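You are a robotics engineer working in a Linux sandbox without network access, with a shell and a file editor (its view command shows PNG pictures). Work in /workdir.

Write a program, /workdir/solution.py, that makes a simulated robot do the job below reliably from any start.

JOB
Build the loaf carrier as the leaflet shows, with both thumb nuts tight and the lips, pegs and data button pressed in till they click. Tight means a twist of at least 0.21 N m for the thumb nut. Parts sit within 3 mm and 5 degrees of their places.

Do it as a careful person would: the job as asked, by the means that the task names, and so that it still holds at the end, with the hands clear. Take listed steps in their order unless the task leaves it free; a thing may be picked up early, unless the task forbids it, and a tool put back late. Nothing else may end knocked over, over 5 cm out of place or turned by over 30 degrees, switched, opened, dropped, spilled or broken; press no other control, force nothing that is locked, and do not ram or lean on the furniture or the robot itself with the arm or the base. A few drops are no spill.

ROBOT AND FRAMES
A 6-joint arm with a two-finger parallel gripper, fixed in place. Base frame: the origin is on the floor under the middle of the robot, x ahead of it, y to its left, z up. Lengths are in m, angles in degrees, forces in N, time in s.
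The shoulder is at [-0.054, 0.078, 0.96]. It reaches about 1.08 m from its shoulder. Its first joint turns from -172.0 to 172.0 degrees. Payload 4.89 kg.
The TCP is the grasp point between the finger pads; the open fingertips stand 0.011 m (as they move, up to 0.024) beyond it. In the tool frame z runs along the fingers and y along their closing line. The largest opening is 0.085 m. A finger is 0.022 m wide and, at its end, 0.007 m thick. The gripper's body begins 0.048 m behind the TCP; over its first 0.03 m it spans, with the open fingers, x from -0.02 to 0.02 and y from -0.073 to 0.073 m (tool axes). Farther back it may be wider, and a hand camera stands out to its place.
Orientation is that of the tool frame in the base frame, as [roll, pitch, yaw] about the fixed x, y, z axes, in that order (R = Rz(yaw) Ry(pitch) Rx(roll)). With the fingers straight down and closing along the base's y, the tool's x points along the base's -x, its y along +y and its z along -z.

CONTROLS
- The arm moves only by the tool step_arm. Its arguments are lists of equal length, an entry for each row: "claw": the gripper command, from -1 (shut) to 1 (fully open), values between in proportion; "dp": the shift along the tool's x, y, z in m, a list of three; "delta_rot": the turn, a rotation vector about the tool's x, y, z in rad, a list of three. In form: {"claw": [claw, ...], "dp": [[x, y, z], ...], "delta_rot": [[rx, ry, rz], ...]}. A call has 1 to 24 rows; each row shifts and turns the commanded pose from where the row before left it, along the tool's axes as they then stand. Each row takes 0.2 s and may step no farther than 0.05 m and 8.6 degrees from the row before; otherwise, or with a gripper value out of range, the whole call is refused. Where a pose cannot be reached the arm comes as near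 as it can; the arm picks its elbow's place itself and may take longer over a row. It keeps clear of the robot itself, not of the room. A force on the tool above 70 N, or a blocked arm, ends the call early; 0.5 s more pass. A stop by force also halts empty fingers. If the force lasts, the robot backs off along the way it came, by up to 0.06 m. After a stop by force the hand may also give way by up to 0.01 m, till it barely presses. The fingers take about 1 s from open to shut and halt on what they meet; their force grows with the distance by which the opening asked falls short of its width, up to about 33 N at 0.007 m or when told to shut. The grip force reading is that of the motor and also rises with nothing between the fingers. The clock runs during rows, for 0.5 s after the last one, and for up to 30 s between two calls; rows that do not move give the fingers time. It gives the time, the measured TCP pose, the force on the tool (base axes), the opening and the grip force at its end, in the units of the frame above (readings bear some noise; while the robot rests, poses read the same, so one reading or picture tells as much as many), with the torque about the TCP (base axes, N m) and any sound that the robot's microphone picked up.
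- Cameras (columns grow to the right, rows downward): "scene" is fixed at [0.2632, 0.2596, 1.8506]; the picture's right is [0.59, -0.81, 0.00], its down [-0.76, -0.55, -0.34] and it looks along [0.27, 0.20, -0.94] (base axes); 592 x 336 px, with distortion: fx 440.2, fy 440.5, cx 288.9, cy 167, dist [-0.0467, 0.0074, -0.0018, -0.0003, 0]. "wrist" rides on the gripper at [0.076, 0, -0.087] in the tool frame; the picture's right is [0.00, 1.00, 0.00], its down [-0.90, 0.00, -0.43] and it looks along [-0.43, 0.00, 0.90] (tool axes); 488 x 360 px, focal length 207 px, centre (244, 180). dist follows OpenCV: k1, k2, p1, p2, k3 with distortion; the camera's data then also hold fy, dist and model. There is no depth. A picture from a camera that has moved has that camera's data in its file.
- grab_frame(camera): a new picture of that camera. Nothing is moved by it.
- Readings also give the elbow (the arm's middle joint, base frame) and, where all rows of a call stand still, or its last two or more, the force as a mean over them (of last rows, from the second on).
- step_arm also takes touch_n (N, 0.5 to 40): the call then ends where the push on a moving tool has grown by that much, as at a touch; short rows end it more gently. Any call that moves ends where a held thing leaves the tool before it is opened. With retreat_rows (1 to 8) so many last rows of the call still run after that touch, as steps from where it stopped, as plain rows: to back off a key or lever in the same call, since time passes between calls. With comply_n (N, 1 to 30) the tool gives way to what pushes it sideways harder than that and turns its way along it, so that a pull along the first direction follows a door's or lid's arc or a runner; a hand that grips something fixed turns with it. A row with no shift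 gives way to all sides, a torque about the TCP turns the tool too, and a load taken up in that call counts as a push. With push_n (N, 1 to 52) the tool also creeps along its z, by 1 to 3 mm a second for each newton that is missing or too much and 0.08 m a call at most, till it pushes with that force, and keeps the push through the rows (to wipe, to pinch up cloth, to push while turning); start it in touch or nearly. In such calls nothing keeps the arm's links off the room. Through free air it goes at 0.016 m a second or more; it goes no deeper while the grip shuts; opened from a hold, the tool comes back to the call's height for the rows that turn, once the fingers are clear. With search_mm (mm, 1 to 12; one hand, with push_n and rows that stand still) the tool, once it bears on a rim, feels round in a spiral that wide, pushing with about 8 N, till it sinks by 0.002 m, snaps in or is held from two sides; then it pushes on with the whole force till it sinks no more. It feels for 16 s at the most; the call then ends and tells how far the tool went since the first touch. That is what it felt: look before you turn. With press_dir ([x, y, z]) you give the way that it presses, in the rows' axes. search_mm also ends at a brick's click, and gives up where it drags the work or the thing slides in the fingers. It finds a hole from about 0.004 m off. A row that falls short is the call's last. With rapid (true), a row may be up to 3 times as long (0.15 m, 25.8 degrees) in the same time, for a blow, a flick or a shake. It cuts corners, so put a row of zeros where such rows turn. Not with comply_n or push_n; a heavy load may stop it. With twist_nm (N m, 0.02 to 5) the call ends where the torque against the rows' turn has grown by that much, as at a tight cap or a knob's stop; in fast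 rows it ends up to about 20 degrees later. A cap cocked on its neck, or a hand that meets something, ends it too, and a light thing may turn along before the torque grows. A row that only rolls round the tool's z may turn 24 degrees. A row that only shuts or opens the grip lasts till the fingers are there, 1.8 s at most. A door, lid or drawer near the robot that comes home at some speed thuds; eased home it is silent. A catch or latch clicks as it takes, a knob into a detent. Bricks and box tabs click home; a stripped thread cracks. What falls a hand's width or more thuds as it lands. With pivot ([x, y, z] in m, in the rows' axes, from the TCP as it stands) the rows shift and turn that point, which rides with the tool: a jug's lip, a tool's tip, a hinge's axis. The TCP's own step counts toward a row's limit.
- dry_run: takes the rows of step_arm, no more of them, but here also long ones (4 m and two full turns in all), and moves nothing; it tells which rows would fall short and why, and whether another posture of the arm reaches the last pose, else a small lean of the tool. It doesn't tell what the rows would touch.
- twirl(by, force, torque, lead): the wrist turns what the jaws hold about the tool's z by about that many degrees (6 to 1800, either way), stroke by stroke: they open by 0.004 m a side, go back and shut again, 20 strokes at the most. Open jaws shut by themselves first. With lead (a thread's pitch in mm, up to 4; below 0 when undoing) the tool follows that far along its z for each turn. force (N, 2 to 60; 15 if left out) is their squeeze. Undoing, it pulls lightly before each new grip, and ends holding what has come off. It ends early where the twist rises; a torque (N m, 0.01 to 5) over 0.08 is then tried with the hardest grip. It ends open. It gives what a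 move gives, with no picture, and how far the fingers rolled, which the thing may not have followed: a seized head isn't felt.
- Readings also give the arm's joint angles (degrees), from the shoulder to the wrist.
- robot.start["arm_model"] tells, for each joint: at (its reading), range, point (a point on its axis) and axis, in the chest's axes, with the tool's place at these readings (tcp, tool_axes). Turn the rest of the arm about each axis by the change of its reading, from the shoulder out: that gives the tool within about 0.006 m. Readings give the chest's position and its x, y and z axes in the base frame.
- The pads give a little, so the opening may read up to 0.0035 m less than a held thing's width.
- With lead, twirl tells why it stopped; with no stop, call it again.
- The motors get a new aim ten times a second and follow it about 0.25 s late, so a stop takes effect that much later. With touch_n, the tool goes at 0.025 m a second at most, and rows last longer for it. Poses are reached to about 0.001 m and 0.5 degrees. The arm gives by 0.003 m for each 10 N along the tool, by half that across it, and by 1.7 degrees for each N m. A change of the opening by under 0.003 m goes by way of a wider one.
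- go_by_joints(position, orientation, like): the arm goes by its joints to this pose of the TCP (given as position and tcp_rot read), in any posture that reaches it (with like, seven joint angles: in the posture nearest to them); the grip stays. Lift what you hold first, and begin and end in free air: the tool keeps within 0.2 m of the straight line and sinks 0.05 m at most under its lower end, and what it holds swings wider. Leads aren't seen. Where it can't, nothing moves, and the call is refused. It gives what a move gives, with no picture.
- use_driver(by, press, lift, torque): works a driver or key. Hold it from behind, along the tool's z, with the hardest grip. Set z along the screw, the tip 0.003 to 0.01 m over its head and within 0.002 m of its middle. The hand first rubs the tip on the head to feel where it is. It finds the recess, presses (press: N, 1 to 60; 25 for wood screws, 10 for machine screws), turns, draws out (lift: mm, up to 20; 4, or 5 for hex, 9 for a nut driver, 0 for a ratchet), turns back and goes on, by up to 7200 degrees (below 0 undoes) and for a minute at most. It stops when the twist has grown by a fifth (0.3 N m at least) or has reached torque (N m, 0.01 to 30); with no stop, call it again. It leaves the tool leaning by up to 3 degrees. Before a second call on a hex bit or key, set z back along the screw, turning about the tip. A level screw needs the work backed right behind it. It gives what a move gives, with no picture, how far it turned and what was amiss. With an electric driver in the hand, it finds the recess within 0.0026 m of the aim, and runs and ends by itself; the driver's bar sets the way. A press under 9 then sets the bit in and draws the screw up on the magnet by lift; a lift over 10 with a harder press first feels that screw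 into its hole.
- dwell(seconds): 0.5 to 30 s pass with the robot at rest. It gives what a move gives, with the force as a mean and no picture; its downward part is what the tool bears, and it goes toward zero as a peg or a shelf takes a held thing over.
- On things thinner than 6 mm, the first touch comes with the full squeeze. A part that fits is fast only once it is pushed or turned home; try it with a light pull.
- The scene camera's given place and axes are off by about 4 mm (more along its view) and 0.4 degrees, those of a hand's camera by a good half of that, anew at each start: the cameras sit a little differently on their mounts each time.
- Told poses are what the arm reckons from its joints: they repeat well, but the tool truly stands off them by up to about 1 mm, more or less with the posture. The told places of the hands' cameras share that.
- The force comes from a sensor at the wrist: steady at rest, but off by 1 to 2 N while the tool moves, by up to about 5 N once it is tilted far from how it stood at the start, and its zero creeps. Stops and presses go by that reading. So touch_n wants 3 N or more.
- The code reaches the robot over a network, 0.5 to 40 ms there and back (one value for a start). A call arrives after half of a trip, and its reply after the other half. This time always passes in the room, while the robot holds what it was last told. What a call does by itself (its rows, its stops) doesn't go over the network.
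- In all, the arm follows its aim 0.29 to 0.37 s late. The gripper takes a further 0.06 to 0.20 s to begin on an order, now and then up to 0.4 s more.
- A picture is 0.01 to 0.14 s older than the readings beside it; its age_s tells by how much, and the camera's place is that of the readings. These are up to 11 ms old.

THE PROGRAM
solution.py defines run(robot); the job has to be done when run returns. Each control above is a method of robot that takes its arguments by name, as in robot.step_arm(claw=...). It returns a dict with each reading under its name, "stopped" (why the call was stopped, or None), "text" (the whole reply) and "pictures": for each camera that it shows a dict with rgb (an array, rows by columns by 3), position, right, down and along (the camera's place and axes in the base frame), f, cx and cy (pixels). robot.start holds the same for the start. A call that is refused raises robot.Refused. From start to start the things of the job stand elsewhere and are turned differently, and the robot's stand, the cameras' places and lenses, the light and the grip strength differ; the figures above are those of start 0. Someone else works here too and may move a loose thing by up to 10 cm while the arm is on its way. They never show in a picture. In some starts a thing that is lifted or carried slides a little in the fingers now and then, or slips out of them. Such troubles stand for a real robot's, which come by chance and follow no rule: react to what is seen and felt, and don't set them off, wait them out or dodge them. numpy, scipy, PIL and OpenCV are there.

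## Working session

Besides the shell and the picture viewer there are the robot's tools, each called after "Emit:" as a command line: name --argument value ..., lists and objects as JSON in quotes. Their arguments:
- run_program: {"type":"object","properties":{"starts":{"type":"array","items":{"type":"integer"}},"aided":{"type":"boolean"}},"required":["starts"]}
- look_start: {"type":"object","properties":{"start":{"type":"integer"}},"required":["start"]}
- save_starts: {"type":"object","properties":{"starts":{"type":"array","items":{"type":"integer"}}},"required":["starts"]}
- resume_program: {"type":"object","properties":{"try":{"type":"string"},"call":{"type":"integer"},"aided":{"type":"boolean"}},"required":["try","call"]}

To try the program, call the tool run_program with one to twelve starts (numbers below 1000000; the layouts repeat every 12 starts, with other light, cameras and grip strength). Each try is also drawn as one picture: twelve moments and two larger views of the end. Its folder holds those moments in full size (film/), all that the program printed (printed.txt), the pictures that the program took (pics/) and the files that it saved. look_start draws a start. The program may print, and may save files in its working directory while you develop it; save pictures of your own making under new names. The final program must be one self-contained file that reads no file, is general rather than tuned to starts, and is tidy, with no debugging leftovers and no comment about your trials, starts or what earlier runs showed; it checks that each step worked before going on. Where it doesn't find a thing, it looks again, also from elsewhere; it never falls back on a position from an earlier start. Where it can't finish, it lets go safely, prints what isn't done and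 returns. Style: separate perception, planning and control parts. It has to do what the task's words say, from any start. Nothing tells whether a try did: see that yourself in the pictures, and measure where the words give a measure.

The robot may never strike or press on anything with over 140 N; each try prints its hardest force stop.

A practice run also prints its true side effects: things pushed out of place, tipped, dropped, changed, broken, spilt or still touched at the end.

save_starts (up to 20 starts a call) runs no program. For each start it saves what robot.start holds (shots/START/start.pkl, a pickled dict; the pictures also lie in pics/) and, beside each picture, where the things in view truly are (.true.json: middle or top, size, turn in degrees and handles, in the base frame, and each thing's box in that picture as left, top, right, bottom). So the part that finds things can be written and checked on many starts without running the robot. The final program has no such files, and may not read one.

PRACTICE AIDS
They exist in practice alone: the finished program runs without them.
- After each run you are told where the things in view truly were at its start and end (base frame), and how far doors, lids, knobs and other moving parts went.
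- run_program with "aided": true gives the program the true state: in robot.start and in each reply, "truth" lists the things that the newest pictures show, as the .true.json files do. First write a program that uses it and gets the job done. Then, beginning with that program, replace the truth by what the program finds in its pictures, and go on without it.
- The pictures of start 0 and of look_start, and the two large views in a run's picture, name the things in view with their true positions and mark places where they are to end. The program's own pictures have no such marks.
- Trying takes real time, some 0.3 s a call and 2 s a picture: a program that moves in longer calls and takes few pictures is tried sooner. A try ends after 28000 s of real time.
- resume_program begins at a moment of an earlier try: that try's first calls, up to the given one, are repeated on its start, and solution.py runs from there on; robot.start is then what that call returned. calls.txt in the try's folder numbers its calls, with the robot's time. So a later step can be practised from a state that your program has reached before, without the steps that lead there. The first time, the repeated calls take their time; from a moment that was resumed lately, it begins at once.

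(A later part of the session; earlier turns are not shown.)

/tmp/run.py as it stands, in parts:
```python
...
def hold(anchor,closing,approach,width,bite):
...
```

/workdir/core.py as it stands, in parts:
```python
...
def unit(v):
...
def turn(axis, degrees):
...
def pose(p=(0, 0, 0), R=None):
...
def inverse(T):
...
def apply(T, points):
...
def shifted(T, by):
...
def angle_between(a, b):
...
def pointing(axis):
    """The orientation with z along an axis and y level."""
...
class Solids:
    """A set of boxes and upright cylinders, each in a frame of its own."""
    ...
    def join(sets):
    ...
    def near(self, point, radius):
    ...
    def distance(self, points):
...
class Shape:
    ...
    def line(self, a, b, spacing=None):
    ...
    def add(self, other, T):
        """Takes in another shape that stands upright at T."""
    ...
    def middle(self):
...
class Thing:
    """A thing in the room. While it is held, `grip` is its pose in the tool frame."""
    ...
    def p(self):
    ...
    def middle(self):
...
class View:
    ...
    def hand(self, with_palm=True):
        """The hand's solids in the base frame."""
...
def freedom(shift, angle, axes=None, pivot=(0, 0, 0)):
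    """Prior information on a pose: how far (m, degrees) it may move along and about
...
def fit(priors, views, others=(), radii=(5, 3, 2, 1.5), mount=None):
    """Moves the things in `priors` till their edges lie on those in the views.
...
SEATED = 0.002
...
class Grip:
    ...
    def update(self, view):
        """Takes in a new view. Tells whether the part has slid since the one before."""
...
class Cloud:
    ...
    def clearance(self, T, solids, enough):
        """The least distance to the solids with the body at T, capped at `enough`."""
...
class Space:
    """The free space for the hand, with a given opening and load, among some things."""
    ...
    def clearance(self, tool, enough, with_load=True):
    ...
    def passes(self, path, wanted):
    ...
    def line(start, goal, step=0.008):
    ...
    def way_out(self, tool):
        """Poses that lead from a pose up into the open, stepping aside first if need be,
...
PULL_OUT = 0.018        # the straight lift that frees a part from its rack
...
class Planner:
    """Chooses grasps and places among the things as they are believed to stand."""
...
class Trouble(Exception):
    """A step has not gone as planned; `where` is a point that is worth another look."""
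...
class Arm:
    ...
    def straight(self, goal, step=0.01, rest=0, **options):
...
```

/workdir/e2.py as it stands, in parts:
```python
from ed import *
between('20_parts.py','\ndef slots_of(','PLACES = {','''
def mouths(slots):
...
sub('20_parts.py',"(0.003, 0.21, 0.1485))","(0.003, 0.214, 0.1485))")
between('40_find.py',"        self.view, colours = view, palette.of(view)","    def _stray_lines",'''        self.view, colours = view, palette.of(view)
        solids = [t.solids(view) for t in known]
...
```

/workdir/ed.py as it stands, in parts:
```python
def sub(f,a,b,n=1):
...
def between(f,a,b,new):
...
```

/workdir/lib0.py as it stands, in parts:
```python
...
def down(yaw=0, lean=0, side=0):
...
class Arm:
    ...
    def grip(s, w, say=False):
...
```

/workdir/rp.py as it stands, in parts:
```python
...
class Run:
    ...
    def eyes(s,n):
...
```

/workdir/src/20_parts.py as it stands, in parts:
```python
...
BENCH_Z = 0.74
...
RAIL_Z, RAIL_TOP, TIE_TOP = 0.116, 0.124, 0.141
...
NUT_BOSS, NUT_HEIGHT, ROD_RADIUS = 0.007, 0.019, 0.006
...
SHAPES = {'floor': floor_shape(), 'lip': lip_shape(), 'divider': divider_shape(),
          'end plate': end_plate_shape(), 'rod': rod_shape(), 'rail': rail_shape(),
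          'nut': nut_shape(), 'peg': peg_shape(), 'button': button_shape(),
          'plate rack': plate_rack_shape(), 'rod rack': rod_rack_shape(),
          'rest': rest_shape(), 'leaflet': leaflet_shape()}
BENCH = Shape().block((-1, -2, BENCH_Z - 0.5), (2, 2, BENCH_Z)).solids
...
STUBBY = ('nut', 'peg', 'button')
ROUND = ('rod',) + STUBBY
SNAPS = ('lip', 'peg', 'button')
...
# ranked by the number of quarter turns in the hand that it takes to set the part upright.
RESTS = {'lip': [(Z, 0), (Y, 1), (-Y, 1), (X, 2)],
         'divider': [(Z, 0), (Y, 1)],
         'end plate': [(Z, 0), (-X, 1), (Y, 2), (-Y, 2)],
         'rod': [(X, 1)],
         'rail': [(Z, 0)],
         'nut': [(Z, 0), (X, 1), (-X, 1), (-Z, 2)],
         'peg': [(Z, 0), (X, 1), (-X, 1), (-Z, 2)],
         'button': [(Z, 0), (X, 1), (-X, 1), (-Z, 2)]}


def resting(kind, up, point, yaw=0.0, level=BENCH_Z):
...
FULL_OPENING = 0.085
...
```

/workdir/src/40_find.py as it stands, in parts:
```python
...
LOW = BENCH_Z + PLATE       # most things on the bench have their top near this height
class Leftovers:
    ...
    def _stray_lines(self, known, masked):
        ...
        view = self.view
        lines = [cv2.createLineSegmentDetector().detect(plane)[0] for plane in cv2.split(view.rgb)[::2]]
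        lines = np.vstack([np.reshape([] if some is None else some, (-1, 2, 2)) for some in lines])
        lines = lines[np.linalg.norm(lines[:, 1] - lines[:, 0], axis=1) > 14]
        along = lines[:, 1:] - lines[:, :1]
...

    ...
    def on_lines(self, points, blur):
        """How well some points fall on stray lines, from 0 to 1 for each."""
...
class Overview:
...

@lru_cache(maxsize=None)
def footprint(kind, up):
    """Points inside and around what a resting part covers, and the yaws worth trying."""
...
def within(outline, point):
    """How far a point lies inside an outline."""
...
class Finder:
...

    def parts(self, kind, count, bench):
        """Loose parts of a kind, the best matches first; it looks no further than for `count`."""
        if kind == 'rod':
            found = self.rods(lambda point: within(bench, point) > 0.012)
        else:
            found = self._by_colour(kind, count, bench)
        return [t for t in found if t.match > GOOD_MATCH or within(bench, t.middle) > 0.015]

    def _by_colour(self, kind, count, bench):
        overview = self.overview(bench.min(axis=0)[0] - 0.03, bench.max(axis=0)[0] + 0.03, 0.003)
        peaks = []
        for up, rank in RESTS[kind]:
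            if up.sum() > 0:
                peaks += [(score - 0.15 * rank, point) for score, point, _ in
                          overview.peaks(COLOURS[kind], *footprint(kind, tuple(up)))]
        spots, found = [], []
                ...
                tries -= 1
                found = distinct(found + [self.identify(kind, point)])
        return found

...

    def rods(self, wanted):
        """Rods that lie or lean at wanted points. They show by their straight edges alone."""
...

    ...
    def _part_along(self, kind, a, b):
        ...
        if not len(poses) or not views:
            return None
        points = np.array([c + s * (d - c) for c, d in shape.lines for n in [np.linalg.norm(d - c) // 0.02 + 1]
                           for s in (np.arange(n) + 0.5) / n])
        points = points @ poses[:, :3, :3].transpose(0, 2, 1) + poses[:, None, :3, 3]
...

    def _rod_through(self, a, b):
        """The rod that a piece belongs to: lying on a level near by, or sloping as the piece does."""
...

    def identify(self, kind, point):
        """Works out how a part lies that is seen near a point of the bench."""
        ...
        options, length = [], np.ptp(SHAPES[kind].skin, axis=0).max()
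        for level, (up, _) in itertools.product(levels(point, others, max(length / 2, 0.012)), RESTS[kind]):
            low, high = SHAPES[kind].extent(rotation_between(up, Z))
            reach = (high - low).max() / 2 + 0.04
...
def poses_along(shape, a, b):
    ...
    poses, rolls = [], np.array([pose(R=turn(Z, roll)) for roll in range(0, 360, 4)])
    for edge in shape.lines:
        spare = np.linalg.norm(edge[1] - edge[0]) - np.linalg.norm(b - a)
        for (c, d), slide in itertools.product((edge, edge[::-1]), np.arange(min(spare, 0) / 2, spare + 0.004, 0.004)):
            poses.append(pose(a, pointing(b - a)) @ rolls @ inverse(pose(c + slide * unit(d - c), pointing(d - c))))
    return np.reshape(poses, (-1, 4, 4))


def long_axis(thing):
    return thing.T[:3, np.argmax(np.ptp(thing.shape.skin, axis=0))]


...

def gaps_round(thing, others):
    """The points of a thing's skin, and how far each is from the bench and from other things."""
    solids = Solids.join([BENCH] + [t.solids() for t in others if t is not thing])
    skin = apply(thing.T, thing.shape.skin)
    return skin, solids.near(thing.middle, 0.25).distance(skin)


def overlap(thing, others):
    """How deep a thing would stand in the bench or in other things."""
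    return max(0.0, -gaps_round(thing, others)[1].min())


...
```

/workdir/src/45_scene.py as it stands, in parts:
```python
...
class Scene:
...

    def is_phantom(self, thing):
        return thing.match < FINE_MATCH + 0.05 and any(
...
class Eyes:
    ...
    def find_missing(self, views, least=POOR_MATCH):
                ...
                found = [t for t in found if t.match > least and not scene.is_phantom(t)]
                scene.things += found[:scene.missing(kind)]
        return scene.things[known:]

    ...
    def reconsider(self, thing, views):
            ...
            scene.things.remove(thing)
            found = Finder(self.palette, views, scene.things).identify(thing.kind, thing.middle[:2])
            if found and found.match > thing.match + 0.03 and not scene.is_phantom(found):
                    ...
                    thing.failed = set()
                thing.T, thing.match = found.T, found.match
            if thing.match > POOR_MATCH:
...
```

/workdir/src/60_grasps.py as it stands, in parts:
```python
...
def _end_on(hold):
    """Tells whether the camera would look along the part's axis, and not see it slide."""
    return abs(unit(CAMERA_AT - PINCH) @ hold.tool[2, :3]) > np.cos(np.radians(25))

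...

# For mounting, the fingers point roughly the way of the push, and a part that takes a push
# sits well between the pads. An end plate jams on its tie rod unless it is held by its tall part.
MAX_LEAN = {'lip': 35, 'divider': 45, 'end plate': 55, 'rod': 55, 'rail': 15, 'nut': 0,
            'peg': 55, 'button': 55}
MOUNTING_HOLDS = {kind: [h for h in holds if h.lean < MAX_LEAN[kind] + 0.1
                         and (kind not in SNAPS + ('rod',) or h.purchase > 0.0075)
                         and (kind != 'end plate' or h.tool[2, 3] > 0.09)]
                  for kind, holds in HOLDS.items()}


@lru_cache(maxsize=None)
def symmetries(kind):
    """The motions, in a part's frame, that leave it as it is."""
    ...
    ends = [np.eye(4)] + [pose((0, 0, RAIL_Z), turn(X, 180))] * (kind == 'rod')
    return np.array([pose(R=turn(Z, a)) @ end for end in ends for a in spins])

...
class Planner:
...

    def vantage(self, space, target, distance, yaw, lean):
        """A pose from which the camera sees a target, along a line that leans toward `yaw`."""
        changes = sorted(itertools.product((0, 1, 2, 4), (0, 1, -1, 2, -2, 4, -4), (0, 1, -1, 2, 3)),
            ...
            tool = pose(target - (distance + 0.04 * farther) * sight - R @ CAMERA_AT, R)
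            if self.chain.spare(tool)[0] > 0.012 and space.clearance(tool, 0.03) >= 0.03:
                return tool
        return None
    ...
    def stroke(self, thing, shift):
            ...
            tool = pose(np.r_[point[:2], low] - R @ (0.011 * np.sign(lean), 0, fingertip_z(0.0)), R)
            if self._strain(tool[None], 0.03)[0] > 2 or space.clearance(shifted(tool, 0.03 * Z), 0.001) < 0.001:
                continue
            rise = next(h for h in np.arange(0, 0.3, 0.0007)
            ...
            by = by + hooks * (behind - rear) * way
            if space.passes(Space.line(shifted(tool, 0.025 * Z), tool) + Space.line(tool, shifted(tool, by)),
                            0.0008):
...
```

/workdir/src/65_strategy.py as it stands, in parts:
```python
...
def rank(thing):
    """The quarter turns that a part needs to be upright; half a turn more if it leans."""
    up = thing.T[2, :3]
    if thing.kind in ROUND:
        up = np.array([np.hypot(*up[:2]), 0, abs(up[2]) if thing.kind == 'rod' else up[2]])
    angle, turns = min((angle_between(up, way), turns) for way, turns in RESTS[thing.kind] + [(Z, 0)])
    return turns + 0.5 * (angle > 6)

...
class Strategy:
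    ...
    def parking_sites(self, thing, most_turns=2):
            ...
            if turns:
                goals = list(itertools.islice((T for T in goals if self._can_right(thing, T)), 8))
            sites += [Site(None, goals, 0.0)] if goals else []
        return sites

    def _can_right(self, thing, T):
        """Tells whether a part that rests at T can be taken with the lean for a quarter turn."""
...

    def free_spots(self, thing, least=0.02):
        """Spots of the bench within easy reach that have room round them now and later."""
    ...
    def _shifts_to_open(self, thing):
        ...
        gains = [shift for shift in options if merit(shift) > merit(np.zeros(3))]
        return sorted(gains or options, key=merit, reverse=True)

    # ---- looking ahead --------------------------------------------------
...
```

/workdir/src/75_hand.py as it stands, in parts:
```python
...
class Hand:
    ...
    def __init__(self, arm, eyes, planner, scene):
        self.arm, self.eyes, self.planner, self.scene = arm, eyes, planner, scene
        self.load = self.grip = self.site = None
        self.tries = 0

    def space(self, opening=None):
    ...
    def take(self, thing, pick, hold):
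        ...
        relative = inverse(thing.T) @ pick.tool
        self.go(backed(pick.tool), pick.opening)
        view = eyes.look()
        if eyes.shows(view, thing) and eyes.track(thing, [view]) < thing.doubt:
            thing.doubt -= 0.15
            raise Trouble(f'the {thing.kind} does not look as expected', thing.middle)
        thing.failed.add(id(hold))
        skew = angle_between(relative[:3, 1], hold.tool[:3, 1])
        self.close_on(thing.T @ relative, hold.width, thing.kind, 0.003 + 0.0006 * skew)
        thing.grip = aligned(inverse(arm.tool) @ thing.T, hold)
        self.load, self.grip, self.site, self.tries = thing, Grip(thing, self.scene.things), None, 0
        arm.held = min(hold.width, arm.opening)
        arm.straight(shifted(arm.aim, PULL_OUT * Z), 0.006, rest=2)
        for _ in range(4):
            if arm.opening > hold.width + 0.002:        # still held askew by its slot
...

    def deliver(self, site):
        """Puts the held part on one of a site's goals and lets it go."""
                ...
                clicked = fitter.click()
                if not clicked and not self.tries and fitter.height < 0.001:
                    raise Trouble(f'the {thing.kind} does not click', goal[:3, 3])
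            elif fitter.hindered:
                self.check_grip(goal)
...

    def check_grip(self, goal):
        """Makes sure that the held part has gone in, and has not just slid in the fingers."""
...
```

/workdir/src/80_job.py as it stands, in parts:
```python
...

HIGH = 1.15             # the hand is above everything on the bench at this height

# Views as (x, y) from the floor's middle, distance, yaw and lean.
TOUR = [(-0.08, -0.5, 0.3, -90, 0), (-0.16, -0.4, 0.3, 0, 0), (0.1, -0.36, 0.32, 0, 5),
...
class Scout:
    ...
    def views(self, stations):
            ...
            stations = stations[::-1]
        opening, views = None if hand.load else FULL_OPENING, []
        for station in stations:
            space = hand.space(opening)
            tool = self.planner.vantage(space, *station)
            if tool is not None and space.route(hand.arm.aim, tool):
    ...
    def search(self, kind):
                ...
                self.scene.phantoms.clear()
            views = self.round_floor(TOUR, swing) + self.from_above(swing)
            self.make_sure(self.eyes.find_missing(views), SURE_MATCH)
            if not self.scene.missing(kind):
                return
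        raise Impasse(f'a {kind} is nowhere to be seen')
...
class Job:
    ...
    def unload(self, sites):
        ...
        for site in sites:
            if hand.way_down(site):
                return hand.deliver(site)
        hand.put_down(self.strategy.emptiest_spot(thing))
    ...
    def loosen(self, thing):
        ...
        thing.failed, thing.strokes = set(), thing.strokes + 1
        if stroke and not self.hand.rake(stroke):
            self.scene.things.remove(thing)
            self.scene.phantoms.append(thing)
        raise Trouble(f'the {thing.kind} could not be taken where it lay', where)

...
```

```bash
cd /workdir && cp -r src src_bak7 && cat ed.py && cat > e1.py <<'EOF'
from ed import *
F='40_find.py'
sub(F,"""        lines = [cv2.createLineSegmentDetector().detect(plane)[0] for plane in cv2.split(view.rgb)[::2]]
        lines = np.vstack([np.reshape([] if some is None else some, (-1, 2, 2)) for some in lines])
""","""        lines = cv2.createLineSegmentDetector().detect(cv2.split(view.rgb)[0])[0]
        lines = np.reshape([] if lines is None else lines, (-1, 2, 2))
""")
between(F,"    def parts(self, kind, count, bench):","    def _by_colour(",'''    def parts(self, kind, count, bench):
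        """Loose parts of a kind, the best matches first; it looks no further than for `count`."""
        found = [] if kind == 'rod' else self._by_colour(kind, count, bench)
        if sum(t.match > GOOD_MATCH for t in found) < count:
            found = distinct(found + self._by_edges(kind, lambda point: within(bench, point) > 0.012))
        return [t for t in found if t.match > GOOD_MATCH or within(bench, t.middle) > 0.015]

    def part_at(self, kind, point):
        """The part of a kind that lies at about a point of the bench, or None."""
        found = [] if kind == 'rod' else distinct([self._identify(kind, point)])
        if not any(t.match > FINE_MATCH for t in found):
            found = distinct(found + self._by_edges(kind, lambda p: np.linalg.norm(p[:2] - point) < 0.08))
        return next(iter(found), None)

''')
sub(F,"[self.identify(kind, point)]","[self._identify(kind, point)]")
between(F,"    def rods(self, wanted):","    def _rod_through(",'''    def _by_edges(self, kind, wanted):
        """Straight-sided parts at wanted points, however they lean and whatever they lie on."""
        found, tried = [], []
        if kind in STUBBY or kind == 'rail':
            return found
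        for a, b in self._bars(wanted, ROD_RADIUS * (kind == 'rod')):
            is_new = kind == 'rod' or all(
                np.linalg.norm(np.cross([a - c, b - c], unit(d - c)), axis=1).max() > 0.004 for c, d in tried)
            explained = any(t.solids().distance([a, b]).max() < 0.0035 for t in found
                            if t and (kind == 'rod' or t.match > FINE_MATCH))
            if is_new and not explained and len(tried) < 8:
                tried.append((a, b))
                found.append(self._rod_through(a, b) if kind == 'rod' else self._part_along(kind, a, b))
        return found

    def _part_along(self, kind, a, b):
        """The part that has one of its edges along a line and the others on stray lines too."""
        views = nearest_views(self.views, (a + b) / 2, 5)
        others, shape = self._around((a + b)[:2] / 2, views), SHAPES[kind]
        poses, corners = poses_along(shape, a, b), np.unique(np.reshape(shape.lines, (-1, 3)), axis=0)
        poses = poses[(corners @ poses[:, 2, :3].T + poses[:, 2, 3]).min(axis=0) > BENCH_Z - 0.006]
        if not len(poses) or not views:
            return None
        counts = [np.linalg.norm(d - c) // 0.02 + 1 for c, d in shape.lines]
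        points = np.array([c + s * (d - c) for (c, d), count in zip(shape.lines, counts)
                           for s in (np.arange(count) + 0.5) / count])
        points = points @ poses[:, :3, :3].transpose(0, 2, 1) + poses[:, None, :3, 3]
        merit = sum(self.left(v).on_lines(points, 3.0).mean(axis=1) for v in views)
        options = []
        for T in poses[np.argsort(-merit)[:300]]:
            thing = Thing(kind, T)
            differs = all(np.abs(t.solids().distance(apply(T, corners))).max() > 0.008 for t in options)
            if len(options) < 6 and differs and overlap(thing, others) < 0.008:
                options.append(thing)
        for thing in options:
            fit({thing: freedom(0.005, 6, pivot=shape.middle)}, views, others, (4, 3, 2, 1.5))
            self.rate(thing, views, others)
        return max(options, key=lambda t: t.match, default=None)

''')
sub(F,"    def identify(self, kind, point):","    def _identify(self, kind, point):")
sub(F,"""        if kind == 'rod':
            return next(iter(self.rods(lambda p: np.linalg.norm(p[:2] - point) < 0.08)), None)
""","")
sub(F,"""        for level, (up, _) in itertools.product(levels(point, others, max(length / 2, 0.012)), RESTS[kind]):
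""","""        ups = [up for up, _ in RESTS[kind] if kind != 'lip' or up.sum() > 0]
        for level, up in itertools.product(levels(point, others, max(length / 2, 0.012)), ups):
""")
between(F,"    for edge in shape.lines:\n        spare","    return np.reshape(poses",'''    for c, d in shape.lines + [edge[::-1] for edge in shape.lines]:
        spare = np.linalg.norm(d - c) - np.linalg.norm(b - a)
        poses += [pose(a, pointing(b - a)) @ rolls @ inverse(pose(c + slide * unit(d - c), pointing(d - c)))
                  for slide in np.arange(min(spare, 0) / 2, spare + 0.004, 0.004)]
''')
between(F,"def gaps_round(","def overlap(",'''def gaps_round(thing, others):
    """The points of a thing's skin, and how far each is from the bench and from other things.
    A rod's tips are left out, as they may be in holes."""
    solids = Solids.join([BENCH] + [t.solids() for t in others if t is not thing])
    skin = thing.shape.skin
    skin = apply(thing.T, skin[(thing.kind != 'rod') | (np.abs(2 * skin[:, 2] - RAIL_Z) < RAIL_Z)])
    return skin, solids.near(thing.middle, 0.25).distance(skin)


''')
sub(F,"def long_axis(thing):",'''def topped(thing, up):
    """A lip looks the same upside down; of its two poses, the one with its top toward `up`."""
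    return thing.T @ TURNED_OVER if thing.kind == 'lip' and thing.T[:3, 2] @ up < 0 else thing.T


def long_axis(thing):''')
P='20_parts.py'
sub(P,"RESTS = {'lip': [(Z, 0), (Y, 1), (-Y, 1), (X, 2)],","RESTS = {'lip': [(Z, 0), (Y, 1), (-Y, 1), (X, 2), (-Z, 2)],")
sub(P,"""         'button': [(Z, 0), (X, 1), (-X, 1), (-Z, 2)]}
""","""         'button': [(Z, 0), (X, 1), (-X, 1), (-Z, 2)]}
TURNED_OVER = pose((0, 0, 0.016), turn(X, 180))     # the motion that leaves a lip looking the same
""")
S='45_scene.py'
sub(S,"""                scene.things += found[:scene.missing(kind)]
""","""                for thing in found[:scene.missing(kind)]:
                    thing.T = topped(thing, Z)
                    scene.things.append(thing)
""")
sub(S,".identify(thing.kind, thing.middle[:2])",".part_at(thing.kind, thing.middle[:2])")
sub(S,"thing.T, thing.match = found.T, found.match","thing.T, thing.match = topped(found, thing.T[:3, 2]), found.match")
sub(S,"""    def is_phantom(self, thing):""","""    def strike_off(self, thing):
        self.things.remove(thing)
        self.phantoms.append(thing)

    def is_phantom(self, thing):""")
T='65_strategy.py'
between(T,"    up = thing.T[2, :3]\n","    return turns + 0.5",'''    ups = (thing.T @ symmetries(thing.kind))[:, 2, :3]
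    if thing.kind in ROUND:
        ups = [np.array([np.hypot(x, y), 0, z]) for x, y, z in ups[:2]]
    angle, turns = min((angle_between(up, way), turns) for up in ups
                       for way, turns in RESTS[thing.kind] + [(Z, 0)])
''')
G='60_grasps.py'
sub(G,"return np.array([pose(R=turn(Z, a)) @ end for end in ends for a in spins])","return np.array([pose(R=turn(Z, a)) @ end for a in spins for end in ends])")
sub(G,"np.cos(np.radians(25))","np.cos(np.radians(35))")
between(G,"# For mounting, the fingers","@lru_cache(maxsize=None)\ndef symmetries",'''# For mounting, the fingers point roughly the way of the push, and a part that takes a push
# sits well between the pads. A divider is held by its faces, and an end plate by its tall part,
# or else it jams on its tie rod.
MAX_LEAN = {'lip': 35, 'divider': 45, 'end plate': 55, 'rod': 55, 'rail': 15, 'nut': 0,
            'peg': 55, 'button': 55}
MOUNTING_HOLDS = {kind: [h for h in holds if h.lean < MAX_LEAN[kind] + 0.1 and h.width < 0.05
                         and (kind not in SNAPS + ('rod',) or h.purchase > 0.0075)
                         and (kind != 'end plate' or h.tool[2, 3] > 0.09)]
                  for kind, holds in HOLDS.items()}


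''')
sub(G,'''    def vantage(self, space, target, distance, yaw, lean):
        """A pose from which the camera sees a target, along a line that leans toward `yaw`."""''','''    def vantage(self, space, lowest, target, distance, yaw, lean):
        """A pose above a height from which the camera sees a target, along a line that leans
        toward `yaw`."""''')
sub(G,"""            if self.chain.spare(tool)[0] > 0.012 and space.clearance(tool, 0.03) >= 0.03:
""","""            if (tool[2, 3] > lowest and self.chain.spare(tool)[0] > 0.012
                    and space.clearance(tool, 0.03) >= 0.03):
""")
between(G,"            if space.passes(Space.line(shifted(tool, 0.025 * Z), tool)","        return None\n\n    def pull",'''            path = Space.line(shifted(tool, 0.025 * Z), tool) + Space.line(tool, shifted(tool, by))
            if space.passes(path, 0.0008) and max(space.way_out(path[0])[1], default=0) > 0.025:
                return Stroke(thing, tool, by, 0 if hooks else 5 if rolls(thing) else 12)
''')
sub(G,"""            if self._strain(tool[None], 0.03)[0] > 2 or space.clearance(shifted(tool, 0.03 * Z), 0.001) < 0.001:
""","""            if (self._strain(tool[None], 0.03)[0] > 2
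                    or space.clearance(shifted(tool, 0.03 * Z), 0.001) < 0.001):
""")
J='80_job.py'
sub(J,"""        opening, views = None if hand.load else FULL_OPENING, []
""","""        opening, views = None if hand.load else FULL_OPENING, []
        lowest = LOW + max(height * bool(self.scene.missing(kind)) for kind, height in HEADROOM.items())
""")
sub(J,"self.planner.vantage(space, *station)","self.planner.vantage(space, lowest, *station)")
sub(J,"""HIGH = 1.15             # the hand is above everything on the bench at this height
""","""HIGH = 1.15             # the hand is above everything on the bench at this height
HEADROOM = {'end plate': 0.16, 'divider': 0.11}     # for a missing part that may stand anywhere
""")
sub(J,"""            views = self.round_floor(TOUR, swing) + self.from_above(swing)
""","""            views = self.round_floor(TOUR, swing) + self.from_above(swing)
            for thing in self.scene.loose(kind) if swing else ():
                self.eyes.reconsider(thing, views)
""")
sub(J,"""        if stroke and not self.hand.rake(stroke):
            self.scene.things.remove(thing)
            self.scene.phantoms.append(thing)
""","""        if not (self.hand.rake(stroke) if stroke else thing.strokes < 3):
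            self.scene.strike_off(thing)
""")
H='75_hand.py'
sub(H,"""        self.go(backed(pick.tool), pick.opening)
        view = eyes.look()
        if eyes.shows(view, thing) and eyes.track(thing, [view]) < thing.doubt:
            thing.doubt -= 0.15
            raise Trouble(f'the {thing.kind} does not look as expected', thing.middle)
        thing.failed.add(id(hold))
""","""        thing.failed.add(id(hold))
        self.go(backed(pick.tool), pick.opening)
        view = eyes.look()
        if eyes.shows(view, thing) and eyes.track(thing, [view]) < thing.doubt:
            thing.doubt -= 0.15
            thing.failed.remove(id(hold))
            raise Trouble(f'the {thing.kind} does not look as expected', thing.middle)
""")
sub(H,"""                if not clicked and not self.tries and fitter.height < 0.001:
                    raise Trouble(f'the {thing.kind} does not click', goal[:3, 3])
""","""                if not clicked and fitter.height < 0.001:
                    self.heed_silence(goal)
""")
sub(H,"""    def check_grip(self, goal):""",'''    def heed_silence(self, goal):
        """A part that has gone down without a click is tried once more. If a lip stays silent,
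        it is upside down."""
        thing = self.load
        if thing.kind == 'lip' and self.tries:
            thing.grip = thing.grip @ TURNED_OVER
            self.grip = Grip(thing, self.scene.things)
        if thing.kind == 'lip' or not self.tries:
            raise Trouble(f'the {thing.kind} does not click', goal[:3, 3])

    def check_grip(self, goal):''')
EOF
python3 e1.py && ./build.sh devrun.py && grep -n "does not click" -B22 -A60 runs/028_start114/log.txt | cut -c1-170 | head -130
```

```text
def sub(f,a,b,n=1):
    f='src/'+f if f[0].isdigit() else f
    s=open(f).read(); assert s.count(a)>=1,(f,a); open(f,'w').write(s.replace(a,b) if n==0 else s.replace(a,b,n))
def between(f,a,b,new):
    f='src/'+f if f[0].isdigit() else f; s=open(f).read(); i=s.index(a); j=s.index(b,i); open(f,'w').write(s[:i]+new+s[j:])
201-  #132 pic
202- was lip(hand) [ 4.2  0.  29.7] [-155.    0.   90.] m0.81
203- hand slid=False lip(hand) [ 4.9 -0.1 31. ] [-154.8   -0.    90.1] m0.72 TRUE-believed [-0.6  1.5  0. ] yaw 5.0 tilt 90
204-  #133 t266 step_24  [694.5 285.  817.6] [-179.8, 25.3, 91.5] F[-0.7, -0.2, 0.4] T[0.08, -0.12, 0.05] w14.0  
205-  #134 t268 step_2  [694.5 284.9 817.5] [-179.8, 25.3, 91.5] F[-0.8, -0.3, 0.0] T[0.07, -0.12, 0.06] w14.0  
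206-  #135 pic
207- was lip(hand) [ 4.9 -0.1 31. ] [-154.8   -0.    90.1] m0.72
208- hand slid=False lip(hand) [ 4.9 -0.1 31.1] [-154.8   -0.    90.1] m0.75 TRUE-believed [-0.6 -0.5 -0.6] yaw 91.0 tilt 179
209- floor 0.75 floor [750.8 405.8 756.3] [ 0. -0.  1.] m0.00 TRUE-believed [-0.8  0.2  0.2] yaw -89.0 tilt 0
210-  #136 t270 step_4 touch_n=7 [695.4 285.  802.6] [-179.8, 25.3, 91.5] F[-0.2, -1.2, -0.6] T[0.14, -0.03, 0.01] w14.0  
211-  #137 t271 step_2  [695.4 284.9 802.6] [-179.8, 25.2, 91.5] F[-0.5, -1.1, -0.5] T[0.13, -0.07, 0.04] w14.0  
212-  #138 t272 step_2  [695.5 284.9 802.5] [-179.8, 25.2, 91.0] F[-0.6, -0.6, -0.7] T[0.06, -0.1, 0.04] w14.0  
213- lined [0.5 0.7 0. ] 0.25
214-  #139 t274 step_11 touch_n=7 [695.5 285.7 787.5] [-179.8, 25.2, 91.0] F[-0.5, -1.3, 0.7] T[0.21, -0.07, 0.02] w14.0 stopped in row 11: touch 
215- left 1.0
216-  #140 t276 step_5 touch_n=15 [695.6 285.7 787.5] [-179.8, 25.1, 91.0] F[-1.1, -1.1, 1.3] T[0.21, -0.12, 0.05] w14.0 stopped in row 5: touch 
217- left 1.0
218-  #141 t278 step_7 touch_n=25 [695.4 285.7 787.3] [179.7, 25.1, 90.9] F[-0.8, -1.0, 3.6] T[0.11, -0.09, 0.02] w14.0 stopped in row 7: touch 
219- left 0.8
220-  #142 t281 step_8 touch_n=33 [695.5 285.8 787.2] [179.5, 25.2, 90.8] F[-8.8, -3.4, 33.5] T[0.06, 0.12, 0.0] w14.0  
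221- left 0.7
222-  #143 t282 step_6  [695.8 285.1 816.9] [179.8, 25.1, 90.9] F[-0.1, -1.1, -1.1] T[0.1, -0.03, 0.0] w14.0  
223:Setback: the lip does not click.
224-  #144 t284 step_3  [695.9 285.1 817. ] [179.8, 25.1, 90.9] F[-0.6, -1.1, -1.0] T[0.1, -0.09, 0.03] w14.0  
225-== t284 #144 REVIEW [696. 277. 756.]
226-== t284 #144 LOCATE_FLOOR
227-  #145 t288 step_16  [ 766.   404.8 1000.1] [179.9, 5.8, -179.1] F[-0.8, -0.3, -0.2] T[0.03, -0.15, 0.0] w14.0  
228-  #146 pic
229-  #147 t291 step_9  [738.3 284.6 942.9] [179.9, 18.9, -178.6] F[-1.0, -1.0, -0.4] T[0.11, -0.16, 0.03] w14.0  
230-  #148 pic
231-  #149 t294 step_11  [733.8 524.2 943.1] [179.9, 18.8, -178.6] F[-1.0, -1.2, 0.3] T[0.13, -0.15, 0.04] w14.0  
232-  #150 pic
233- floor 0.79 floor [750.1 405.8 756.4] [ 0.  -0.   1.1] m0.00 TRUE-believed [-0.   0.2  0.1] yaw -89.0 tilt 0
234-  #151 t299 step_14  [717.2 212.3 961.5] [180.0, -6.1, 108.6] F[-1.2, -0.1, -0.3] T[0.02, -0.17, -0.03] w14.0  
235-  #152 pic
236-  #153 t302 step_11  [678.6 283.6 862.3] [-179.9, 41.8, 153.7] F[-0.3, -2.1, 0.1] T[0.19, -0.06, 0.15] w14.0  
237-  #154 pic
238-  #155 t305 step_8  [741.3 274.1 862.9] [-180.0, 6.0, 178.8] F[-1.0, -0.3, 0.3] T[0.02, -0.16, -0.01] w14.0  
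239-  #156 pic
240-  #157 t308 step_13  [699.2 294.5 870.3] [179.9, 19.0, -101.4] F[-0.9, 0.0, 0.8] T[-0.05, -0.13, -0.07] w14.0  
241-  #158 pic
242- found 
243-  #159 t316 step_24  [696.4 285.6 831.5] [179.9, 25.5, 91.2] F[-0.2, -1.1, -0.1] T[0.17, -0.02, 0.02] w14.0  
244-  #160 t318 step_3  [696.4 285.4 817.9] [-179.9, 25.4, 91.2] F[-0.7, -1.3, 0.0] T[0.21, -0.12, 0.05] w14.0  
245-  #161 pic
246- was lip(hand) [ 4.9 -0.1 31.1] [-154.8   -0.    90.1] m0.75
247- hand slid=False lip(hand) [ 5.2 -0.1 31. ] [-154.8   -0.    90.1] m0.81 TRUE-believed [-1.1 -1.1 -0.6] yaw 91.0 tilt 180
248- floor 0.79 floor [750.6 405.9 756.4] [ 0.  -0.   1.1] m0.00 TRUE-believed [-0.6  0.1  0.1] yaw -89.0 tilt 0
249-  #162 t320 step_4 touch_n=7 [696.2 285.5 802.7] [180.0, 25.4, 91.2] F[-0.8, -1.6, 0.3] T[0.25, -0.12, 0.07] w14.0  
250-  #163 t321 step_2  [696.2 285.5 802.7] [180.0, 25.4, 91.2] F[-0.7, -1.1, 0.2] T[0.19, -0.1, 0.06] w14.0  
251- lined [-0.3 -0.1 -0.1] 0.21
252-  #164 t323 step_11 touch_n=7 [695.5 285.5 787.6] [-179.9, 25.3, 91.2] F[-1.3, -1.2, 1.0] T[0.22, -0.05, 0.01] w14.0 stopped in row 10: touch 
253- left 1.0
254-  #165 t325 step_5 touch_n=15 [695.5 285.6 787.6] [-179.9, 25.3, 91.2] F[-1.3, -1.2, 0.8] T[0.23, -0.07, -0.01] w14.0 stopped in row 5: touch 
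255- left 1.0
256-  #166 t327 step_7 touch_n=25 [695.7 285.6 787.6] [-179.8, 25.3, 91.2] F[-4.1, -1.4, 3.3] T[0.21, 0.02, -0.05] w14.0 stopped in row 7: touch 
257- left 1.0
258-  #167 t329 step_8 touch_n=33 [695.7 285.8 787.4] [180.0, 25.7, 91.1] F[-12.9, -6.2, 33.8] T[0.07, 0.16, -0.09] w14.0  
259- left 0.8
260-  #168 t332 step_1  [695.5 285.8 787.5] [180.0, 25.7, 91.1] F[-0.2, -1.0, 0.4] T[0.17, -0.05, 0.0] w22.0  
261-  #169 t334 step_6  [696.  304.4 812.6] [179.9, 25.2, 91.0] F[-0.4, -1.5, 0.0] T[0.21, -0.08, 0.01] w22.0  
262-  #170 pic
263- floor 0.79 floor [750.7 405.9 756.4] [ 0.  -0.   1.1] m0.00 TRUE-believed [-0.7  0.1  0.1] yaw -89.0 tilt 0
264- height 0.6 lip [696.2 276.8 756.4] [ 0.  -0.   1.1] m0.86 TRUE-believed [-0.2  0.2  0.6] yaw 91.0 tilt 180
265-== t334 #170 PRESS lip [696.2 276.8 756.4] [ 0.  -0.   1.1] m0.86
266-  #171 t339 step_19  [697.1 275.6 818.8] [179.6, 0.3, -156.5] F[-0.8, -0.2, 1.1] T[0.04, -0.13, 0.02] w0.0  
267-  #172 t342 step_13 touch_n=38 [697.1 277.  796.8] [-179.7, 0.2, -156.5] F[-6.9, -3.4, 33.9] T[0.01, 0.13, 0.02] w0.0  
268-  #173 t344 step_9  [696.6 277.2 844.3] [-179.9, 0.0, -156.6] F[-1.0, -0.4, 0.4] T[0.07, -0.17, -0.01] w0.0  
269-  #174 pic
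270- floor 0.80 floor [750.1 406.1 756.4] [ 0.  -0.   1.1] m0.00 TRUE-believed [-0.1 -0.1  0.1] yaw -89.0 tilt 0
271- height 1.2 lip [695.5 277.1 756.4] [ 0.  -0.   1.1] m0.86 TRUE-believed [ 0.5 -0.1  0.6] yaw 91.0 tilt 180
272-== t344 #174 CARRY lip [695.5 277.1 757.6] [ 0.  -0.   1.1] m0.86 -> floor cost 0.3 lean 0 open 30
273-  #175 t348 step_15  [696.2 277.2 829.9] [-180.0, 0.0, -88.8] F[-0.6, -0.5, 0.5] T[0.08, -0.08, 0.03] w30.0  
274-  #176 pic
275- track lip [695.  276.1 757.6] [  -0.     0.  -178.6] m0.82 TRUE-believed [ 1.   0.9 -0.6] yaw 91.0 tilt 180
276-  #177 t350 step_2  [695.4 276.4 818.6] [-180.0, 0.0, -88.8] F[-1.2, -0.3, 1.0] T[0.05, -0.2, 0.02] w30.0  
277-  #178 t352 step_7 touch_n=8 [695.8 276.5 784.3] [-180.0, 0.0, -88.8] F[-0.7, -0.9, 0.7] T[0.14, -0.14, 0.02] w30.0  
278-  #179 t353 step_1  [695.7 276.5 784.3] [-180.0, 0.0, -88.5] F[-0.8, -0.5, 0.8] T[0.07, -0.05, 0.0] w14.0  
279-  #180 t355 step_6  [695.8 276.7 802.4] [-180.0, 0.0, -88.4] F[-1.1, -0.5, -0.3] T[0.05, -0.18, 0.0] w14.0  
280-  #181 pic
281- was lip(hand) [ 0.4 -0.  26.7] [180.  -0.  90.] m0.82
282- hand slid=False lip(hand) [-0.3  0.1 26.9] [-179.5    0.    90. ] m0.84 TRUE-believed [ 0.5  0.9 -0.8] yaw 92.0 tilt 180
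283-  #182 t356 step_3  [695.5 276.7 813.6] [-179.9, 0.5, -88.9] F[-1.0, -0.2, -0.5] T[0.02, -0.15, 0.0] w14.0  
284-  #183 pic
285- was lip(hand) [-0.3  0.1 26.9] [-179.5    0.    90. ] m0.84
286- hand slid=False lip(hand) [-0.3  0.1 26.9] [-179.5    0.    89.9] m0.79 TRUE-believed [-0.4  0.6 -0. ] yaw 91.0 tilt 179
287- floor 0.80 floor [749.9 405.5 756.4] [ 0.  -0.   1.1] m0.00 TRUE-believed [0.1 0.5 0.1] yaw -89.0 tilt 0
288-  #184 t358 step_4 touch_n=7 [695.3 276.7 799. ] [-179.9, 0.5, -88.9] F[-1.1, 0.1, 0.8] T[0.0, -0.17, 0.03] w14.0  
289-  #185 t359 step_2  [695.3 276.7 799. ] [-179.9, 0.5, -88.9] F[-0.9, -0.3, 0.7] T[0.07, -0.15, 0.03] w14.0  
290-  #186 t360 step_2  [695.4 275.7 798.8] [-179.9, 0.5, -88.9] F[-0.8, -0.1, 0.5] T[0.01, -0.12, 0.0] w14.0  
291- lined [-0.   0.2  0.5] 0.13
292-  #187 t363 step_11 touch_n=7 [695.8 276.2 784.5] [-179.9, 0.4, -88.9] F[-1.2, -0.1, 1.8] T[-0.05, -0.17, 0.01] w14.0 stopped in row 11: touch 
293- left 1.2
294-  #188 t365 step_5 touch_n=15 [695.8 276.4 784.2] [-179.9, 0.0, -88.9] F[-0.8, -0.4, 1.6] T[0.07, -0.09, 0.02] w14.0 stopped in row 5: touch 
295- left 0.9
296-  #189 t367 step_7 touch_n=25 [695.8 276.2 784.4] [-179.9, 0.3, -88.9] F[-1.1, -0.7, 2.5] T[-0.01, -0.17, 0.01] w14.0 stopped in row 7: touch 
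297- left 1.1
298-  #190 t370 step_8 touch_n=33 [695.9 276.4 784.2] [-179.9, 0.0, -88.9] F[-2.0, -0.6, 3.9] T[0.06, -0.16, 0.01] w14.0 stopped in row 8: touch 
299- left 0.9
300-  #191 t371 step_4  [695.6 275.9 813.5] [-179.8, 0.5, -89.0] F[-1.0, 0.0, 0.1] T[0.0, -0.18, -0.01] w14.0  
301:Setback: the lip does not click.
302-  #192 t372 step_3  [695.5 275.9 813.3] [-179.9, 0.5, -89.0] F[-0.6, -0.1, 0.0] T[0.01, -0.13, -0.01] w14.0  
303-== t372 #192 REVIEW [695. 276. 756.]
304-== t372 #192 LOCATE_FLOOR
305-  #193 t376 step_16  [766.2 406.6 999.9] [179.9, 6.0, -178.8] F[-1.5, -0.6, -0.1] T[0.07, -0.23, 0.0] w14.0  
306-  #194 pic
307-  #195 t379 step_9  [738.7 285.8 943. ] [179.8, 19.0, -178.9] F[-1.0, -0.4, 0.6] T[0.01, -0.13, 0.01] w14.0  
308-  #196 pic
309-  #197 t382 step_11  [733.9 525.2 942.7] [179.8, 19.0, -178.9] F[-0.4, -0.7, 0.3] T[0.08, -0.06, 0.02] w14.0  
310-  #198 pic
311- floor 0.79 floor [750.  405.7 756.5] [ 0. -0.  1.] m0.00 TRUE-believed [0.1 0.3 0. ] yaw -89.0 tilt 0
312-  #199 t387 step_13  [741.4 228.2 961.1] [-180.0, -6.0, 133.5] F[-1.5, -0.1, 0.6] T[0.02, -0.24, 0.0] w14.0  
313-  #200 pic
314-  #201 t391 step_12  [676.1 277.4 862.2] [179.8, 42.0, 178.4] F[-1.0, -1.0, 1.3] T[0.06, 0.0, 0.06] w14.0  
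315-  #202 pic
316-  #203 t393 step_8  [737.  294.7 862.9] [-179.8, 5.9, -156.4] F[-1.1, -0.4, 0.3] T[0.06, -0.17, 0.0] w14.0  
317-  #204 pic
318-  #205 t397 step_13  [691.  296.3 870.8] [179.7, 19.1, -76.6] F[-0.9, 0.2, 0.6] T[-0.07, -0.15, -0.05] w14.0  
319-  #206 pic
320- found 
321-  #207 t401 step_6  [695.7 276.7 814.4] [-179.9, 0.5, -88.8] F[-1.1, -0.5, 0.4] T[0.08, -0.17, 0.01] w14.0  
322-  #208 pic
323- was lip(hand) [-0.3  0.1 26.9] [-179.5    0.    89.9] m0.79
324- hand slid=False lip(hand) [-0.3  0.1 26.9] [-179.5    0.    89.9] m0.77 TRUE-believed [ 0.4  0.4 -0.5] yaw 91.0 tilt 180
325- floor 0.80 floor [750.2 405.4 756.5] [ 0. -0.  1.] m0.00 TRUE-believed [-0.1  0.6  0. ] yaw -89.0 tilt 0
326-  #209 t403 step_4 touch_n=7 [695.7 276.1 799.1] [-179.9, 0.5, -88.8] F[-0.8, -0.2, 1.1] T[0.02, -0.13, 0.02] w14.0  
327-  #210 t404 step_2  [695.6 276.1 799.1] [-179.9, 0.5, -88.8] F[-0.8, 0.1, 1.5] T[-0.01, -0.12, 0.02] w14.0  
328-  #211 t405 step_2  [695.7 276.1 799. ] [-179.9, 0.5, -89.3] F[-1.0, -0.2, 1.0] T[0.03, -0.16, 0.01] w14.0  
329- lined [-0.2 -0.3  0.3] 0.26
330-  #212 t408 step_11 touch_n=7 [695.5 276.6 784.4] [-179.9, 0.0, -89.3] F[-0.5, -0.3, 1.7] T[0.04, -0.15, 0.02] w14.0 stopped in row 11: touch 
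```

```bash
cd /workdir && cat > e2.py <<'EOF'
from ed import *
H='75_hand.py'
sub(H,"if not clicked and fitter.height < 0.001:","if not clicked and fitter.height < SEATED:")
sub(H,"""        self.load = self.grip = self.site = None
        self.tries = 0
""","""        self.load = self.hold = self.grip = self.site = None
        self.tries = 0

    @property
    def askew(self):
        \"\"\"Whether the held part does not sit between the pads as it should.\"\"\"
        return not -0.004 < self.arm.opening - self.hold.width < 0.002
""")
between(H,"        self.load, self.grip, self.site, self.tries = thing,","    def deliver(",'''        self.load, self.hold, self.site, self.tries = thing, hold, None, 0
        self.grip, arm.held = Grip(thing, self.scene.things), min(hold.width, arm.opening)
        arm.straight(shifted(arm.aim, PULL_OUT * Z), 0.006, rest=2)
        for _ in range(4):
            if self.askew:          # its slot may still keep it from turning
                self.grip.touched = True
                self.rise(0.01, 0.003)
        if self.askew:
            raise Trouble(f'the {thing.kind} is held askew')
        self.grip.update(eyes.look())

''')
J='80_job.py'
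sub(J,"""            if hand.way_down(site):
""","""            if not hand.askew and hand.way_down(site):
""")
T='65_strategy.py'
sub(T,"""                goals = list(itertools.islice((T for T in goals if self._can_right(thing, T)), 8))
""","""                holds = [h for h in HOLDS[thing.kind] if abs(h.lean - 45) < 1 or turns > 1][:40]
                goals = list(itertools.islice((T for T in goals if self._can_take(thing, T, holds)), 8))
""")
between(T,"    def _can_right(","    def free_spots(",'''    def _can_take(self, thing, T, holds, bound=EASY):
        """Tells whether a part could be taken with one of some holds if it lay at T."""
        planner = Planner(self.chain, [t for t in self.scene.things if t is not thing])
        return any(planner.pick(Thing(thing.kind, T), hold, bound) for hold in holds)

''')
sub(T,"""        return sorted(gains or options, key=merit, reverse=True)
""","""        return sorted(gains or options, reverse=True, key=lambda shift: (
            self._can_take(thing, shifted(thing.T, shift), HOLDS[thing.kind], 2 * EASY), merit(shift)))
""")
EOF
python3 e2.py && ./build.sh devrun.py && cat t33.py | head -50; cat /tmp/rod_old.txt | cut -c1-200 | head -30; ls runs | tail -40 | tr '\n' ' '
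```

```text
# replay of reviews after drops: t33.py kind run ...
from rp import *
import time
def reviews(R):
    for i,l in enumerate(R.L):
        if l.startswith('== DROPPED') or 'held thing left' in l:
            kind=next(parse_thing(x).kind for x in R.L[i::-1] if 'CARRY' in x)
            j=next((k for k in range(i,len(R.L)) if R.L[k].startswith(' found') or 'CARRY' in R.L[k]),None)
            if j is None: continue
            ns=[n for n,(li,f,w) in R.pics.items() if i<li<j]
            if ns and R.L[j].startswith(' found'): yield kind,ns,i,j
def setup(R,kind,ns,i,j):
    e=R.eyes(ns[0]); sc=e.scene
    c=parse_thing(next(x for x in R.L[i::-1] if 'CARRY' in x))
    if sc.loose(kind): sc.things.remove(min(sc.loose(kind),key=lambda t:np.linalg.norm(t.p-c.p)))
    if R.name<'023': sc.things[:]=[t for t in sc.things if not(t.kind=='rod' and tilt(t.T)>80)]
    for x in R.L[i:j]:
        if x.startswith(' floor'): sc.set_floor(parse_thing(x[7:]).T)
    return e,[R.view(n) for n in ns]
if __name__=='__main__':
    ims=[]
    for spec in sys.argv[2:]:
        R=Run(spec)
        for kind,ns,i,j in reviews(R):
            if sys.argv[1] not in('all',kind) and not(sys.argv[1]=='other' and kind!='rod'): continue
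            e,V=setup(R,kind,ns,i,j); t0=time.time()
            f=Finder(e.palette,V,e.scene.things); out=f.parts(kind,max(e.scene.missing(kind),1),e.scene.bench)
            print(spec[-2:],ns[0],kind,'%.1fs'%(time.time()-t0),' | '.join('%s t%.0f m%.2f'%((t.middle*1000).round(),tilt(t.T),t.match) for t in out),'   WAS',re.sub(r' +',' ',R.L[j][7:90]))
            v=nearest_views(V,out[0].middle,1)[0] if out else V[-3]
            im=overlay(v,out,e.scene.things,scale=1)
            for a,b in f.left(v).lines: cv2.line(im,tuple(a.astype(int)),tuple(b.astype(int)),(0,0,255),1)
            ims.append(im)
    pack(ims,W=1970)
01 327 rod 1.9s [525.  25. 762.] t90 m0.59 | [ 914. -201.  746.] t90 m0.51    WAS rod [467.2 27. 761.9] [ 1.9 90. 0. ] m0.59 (1.7s)
10 258 rod 3.5s [ 661. 1047.  746.] t90 m0.66 | [656. 241. 763.] t90 m0.44    WAS 
12 259 rod 3.9s [703.  75. 762.] t90 m0.59    WAS  (3.6s)
14 451 rod 3.8s [709. 571. 763.] t90 m0.62    WAS rod [652.8 555.3 762.6] [-15.6 90. 0. ] m0.62 (3.6s)
17 204 rod 4.0s [ 515. -132.  746.] t90 m0.57 | [ 504. -131.  762.] t90 m0.47    WAS rod [ 572.7 -131. 746. ] [179.1 90. 0. ] m0.57 (4.6s)
18 353 rod 3.8s     WAS rod [624.8 138.5 755.9] [-0. 0. 0.] m0.59 | peg [546.9 189.4 749.9] [-100.9 -90.
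22 254 rod 1.4s     WAS rod [625.9 22.8 755.9] [-0. -0. 0.1] m0.65
12 503 rod 4.8s [690. 521. 763.] t90 m0.61 | [ 613. 1007.  760.] t75 m0.51    WAS rod [719.4 802.9 761.8] [ -0.1 -90. 0. ] m0.62 (1.9s)
12 525 rod 5.4s [711. 543. 763.] t71 m0.65 | [682. 520. 763.] t90 m0.52    WAS rod [719.3 723.3 761.5] [ -0.2 -90. 0. ] m0.49 (3.3s)
15 310 rod 3.8s [867. 377. 746.] t90 m0.70    WAS rod [771.7 752.2 761.6] [ -0.2 -90. 0. ] m0.82
15 332 rod 0.7s     WAS rod [ 960.4 -249.9 745.7] [ 0.3 -90. 0. ] m0.60
19 377 rod 4.1s [743. 307. 746.] t90 m0.53    WAS rod [718.8 751.8 761.8] [ -0. -90. 0.] m0.79 (1.6s)
19 399 rod 3.6s [743. 307. 746.] t90 m0.57 | [950.  81. 746.] t90 m0.57    WAS rod [752.3 249.6 745.4] [-83.6 -90. 0. ] m0.59 (2.7s)
19 503 rod 1.4s [ 735. -112.  746.] t90 m0.63 | [ 724. -104.  762.] t90 m0.35    WAS rod [955.1 29. 745.5] [-85.1 -90. 0. ] m0.54
23 354 rod 3.8s [777. 421. 746.] t90 m0.62    WAS rod [689.8 722.4 761.8] [ 0. -90. 0.] m0.56
23 376 rod 5.2s [776. 422. 746.] t90 m0.69 | [747. 297. 746.] t90 m0.54    WAS rod [667. 681.8 761.7] [ 0.1 -90. 0. ] m0.52
020_start12 020_start13 020_start14 020_start15 020_start16 020_start17 020_start18 020_start19 020_start20 020_start21 020_start22 020_start23 021_start13 021_start14 021_start20 021_start21 022_start12 022_start15 022_start19 022_start23 023_start12 023_start15 023_start16 023_start17 023_start18 023_start19 023_start22 023_start23 024_start17 025_start17 026_start17 027_start17 028_start101 028_start109 028_start110 028_start112 028_start114 028_start116 028_start117 028_start118 
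```

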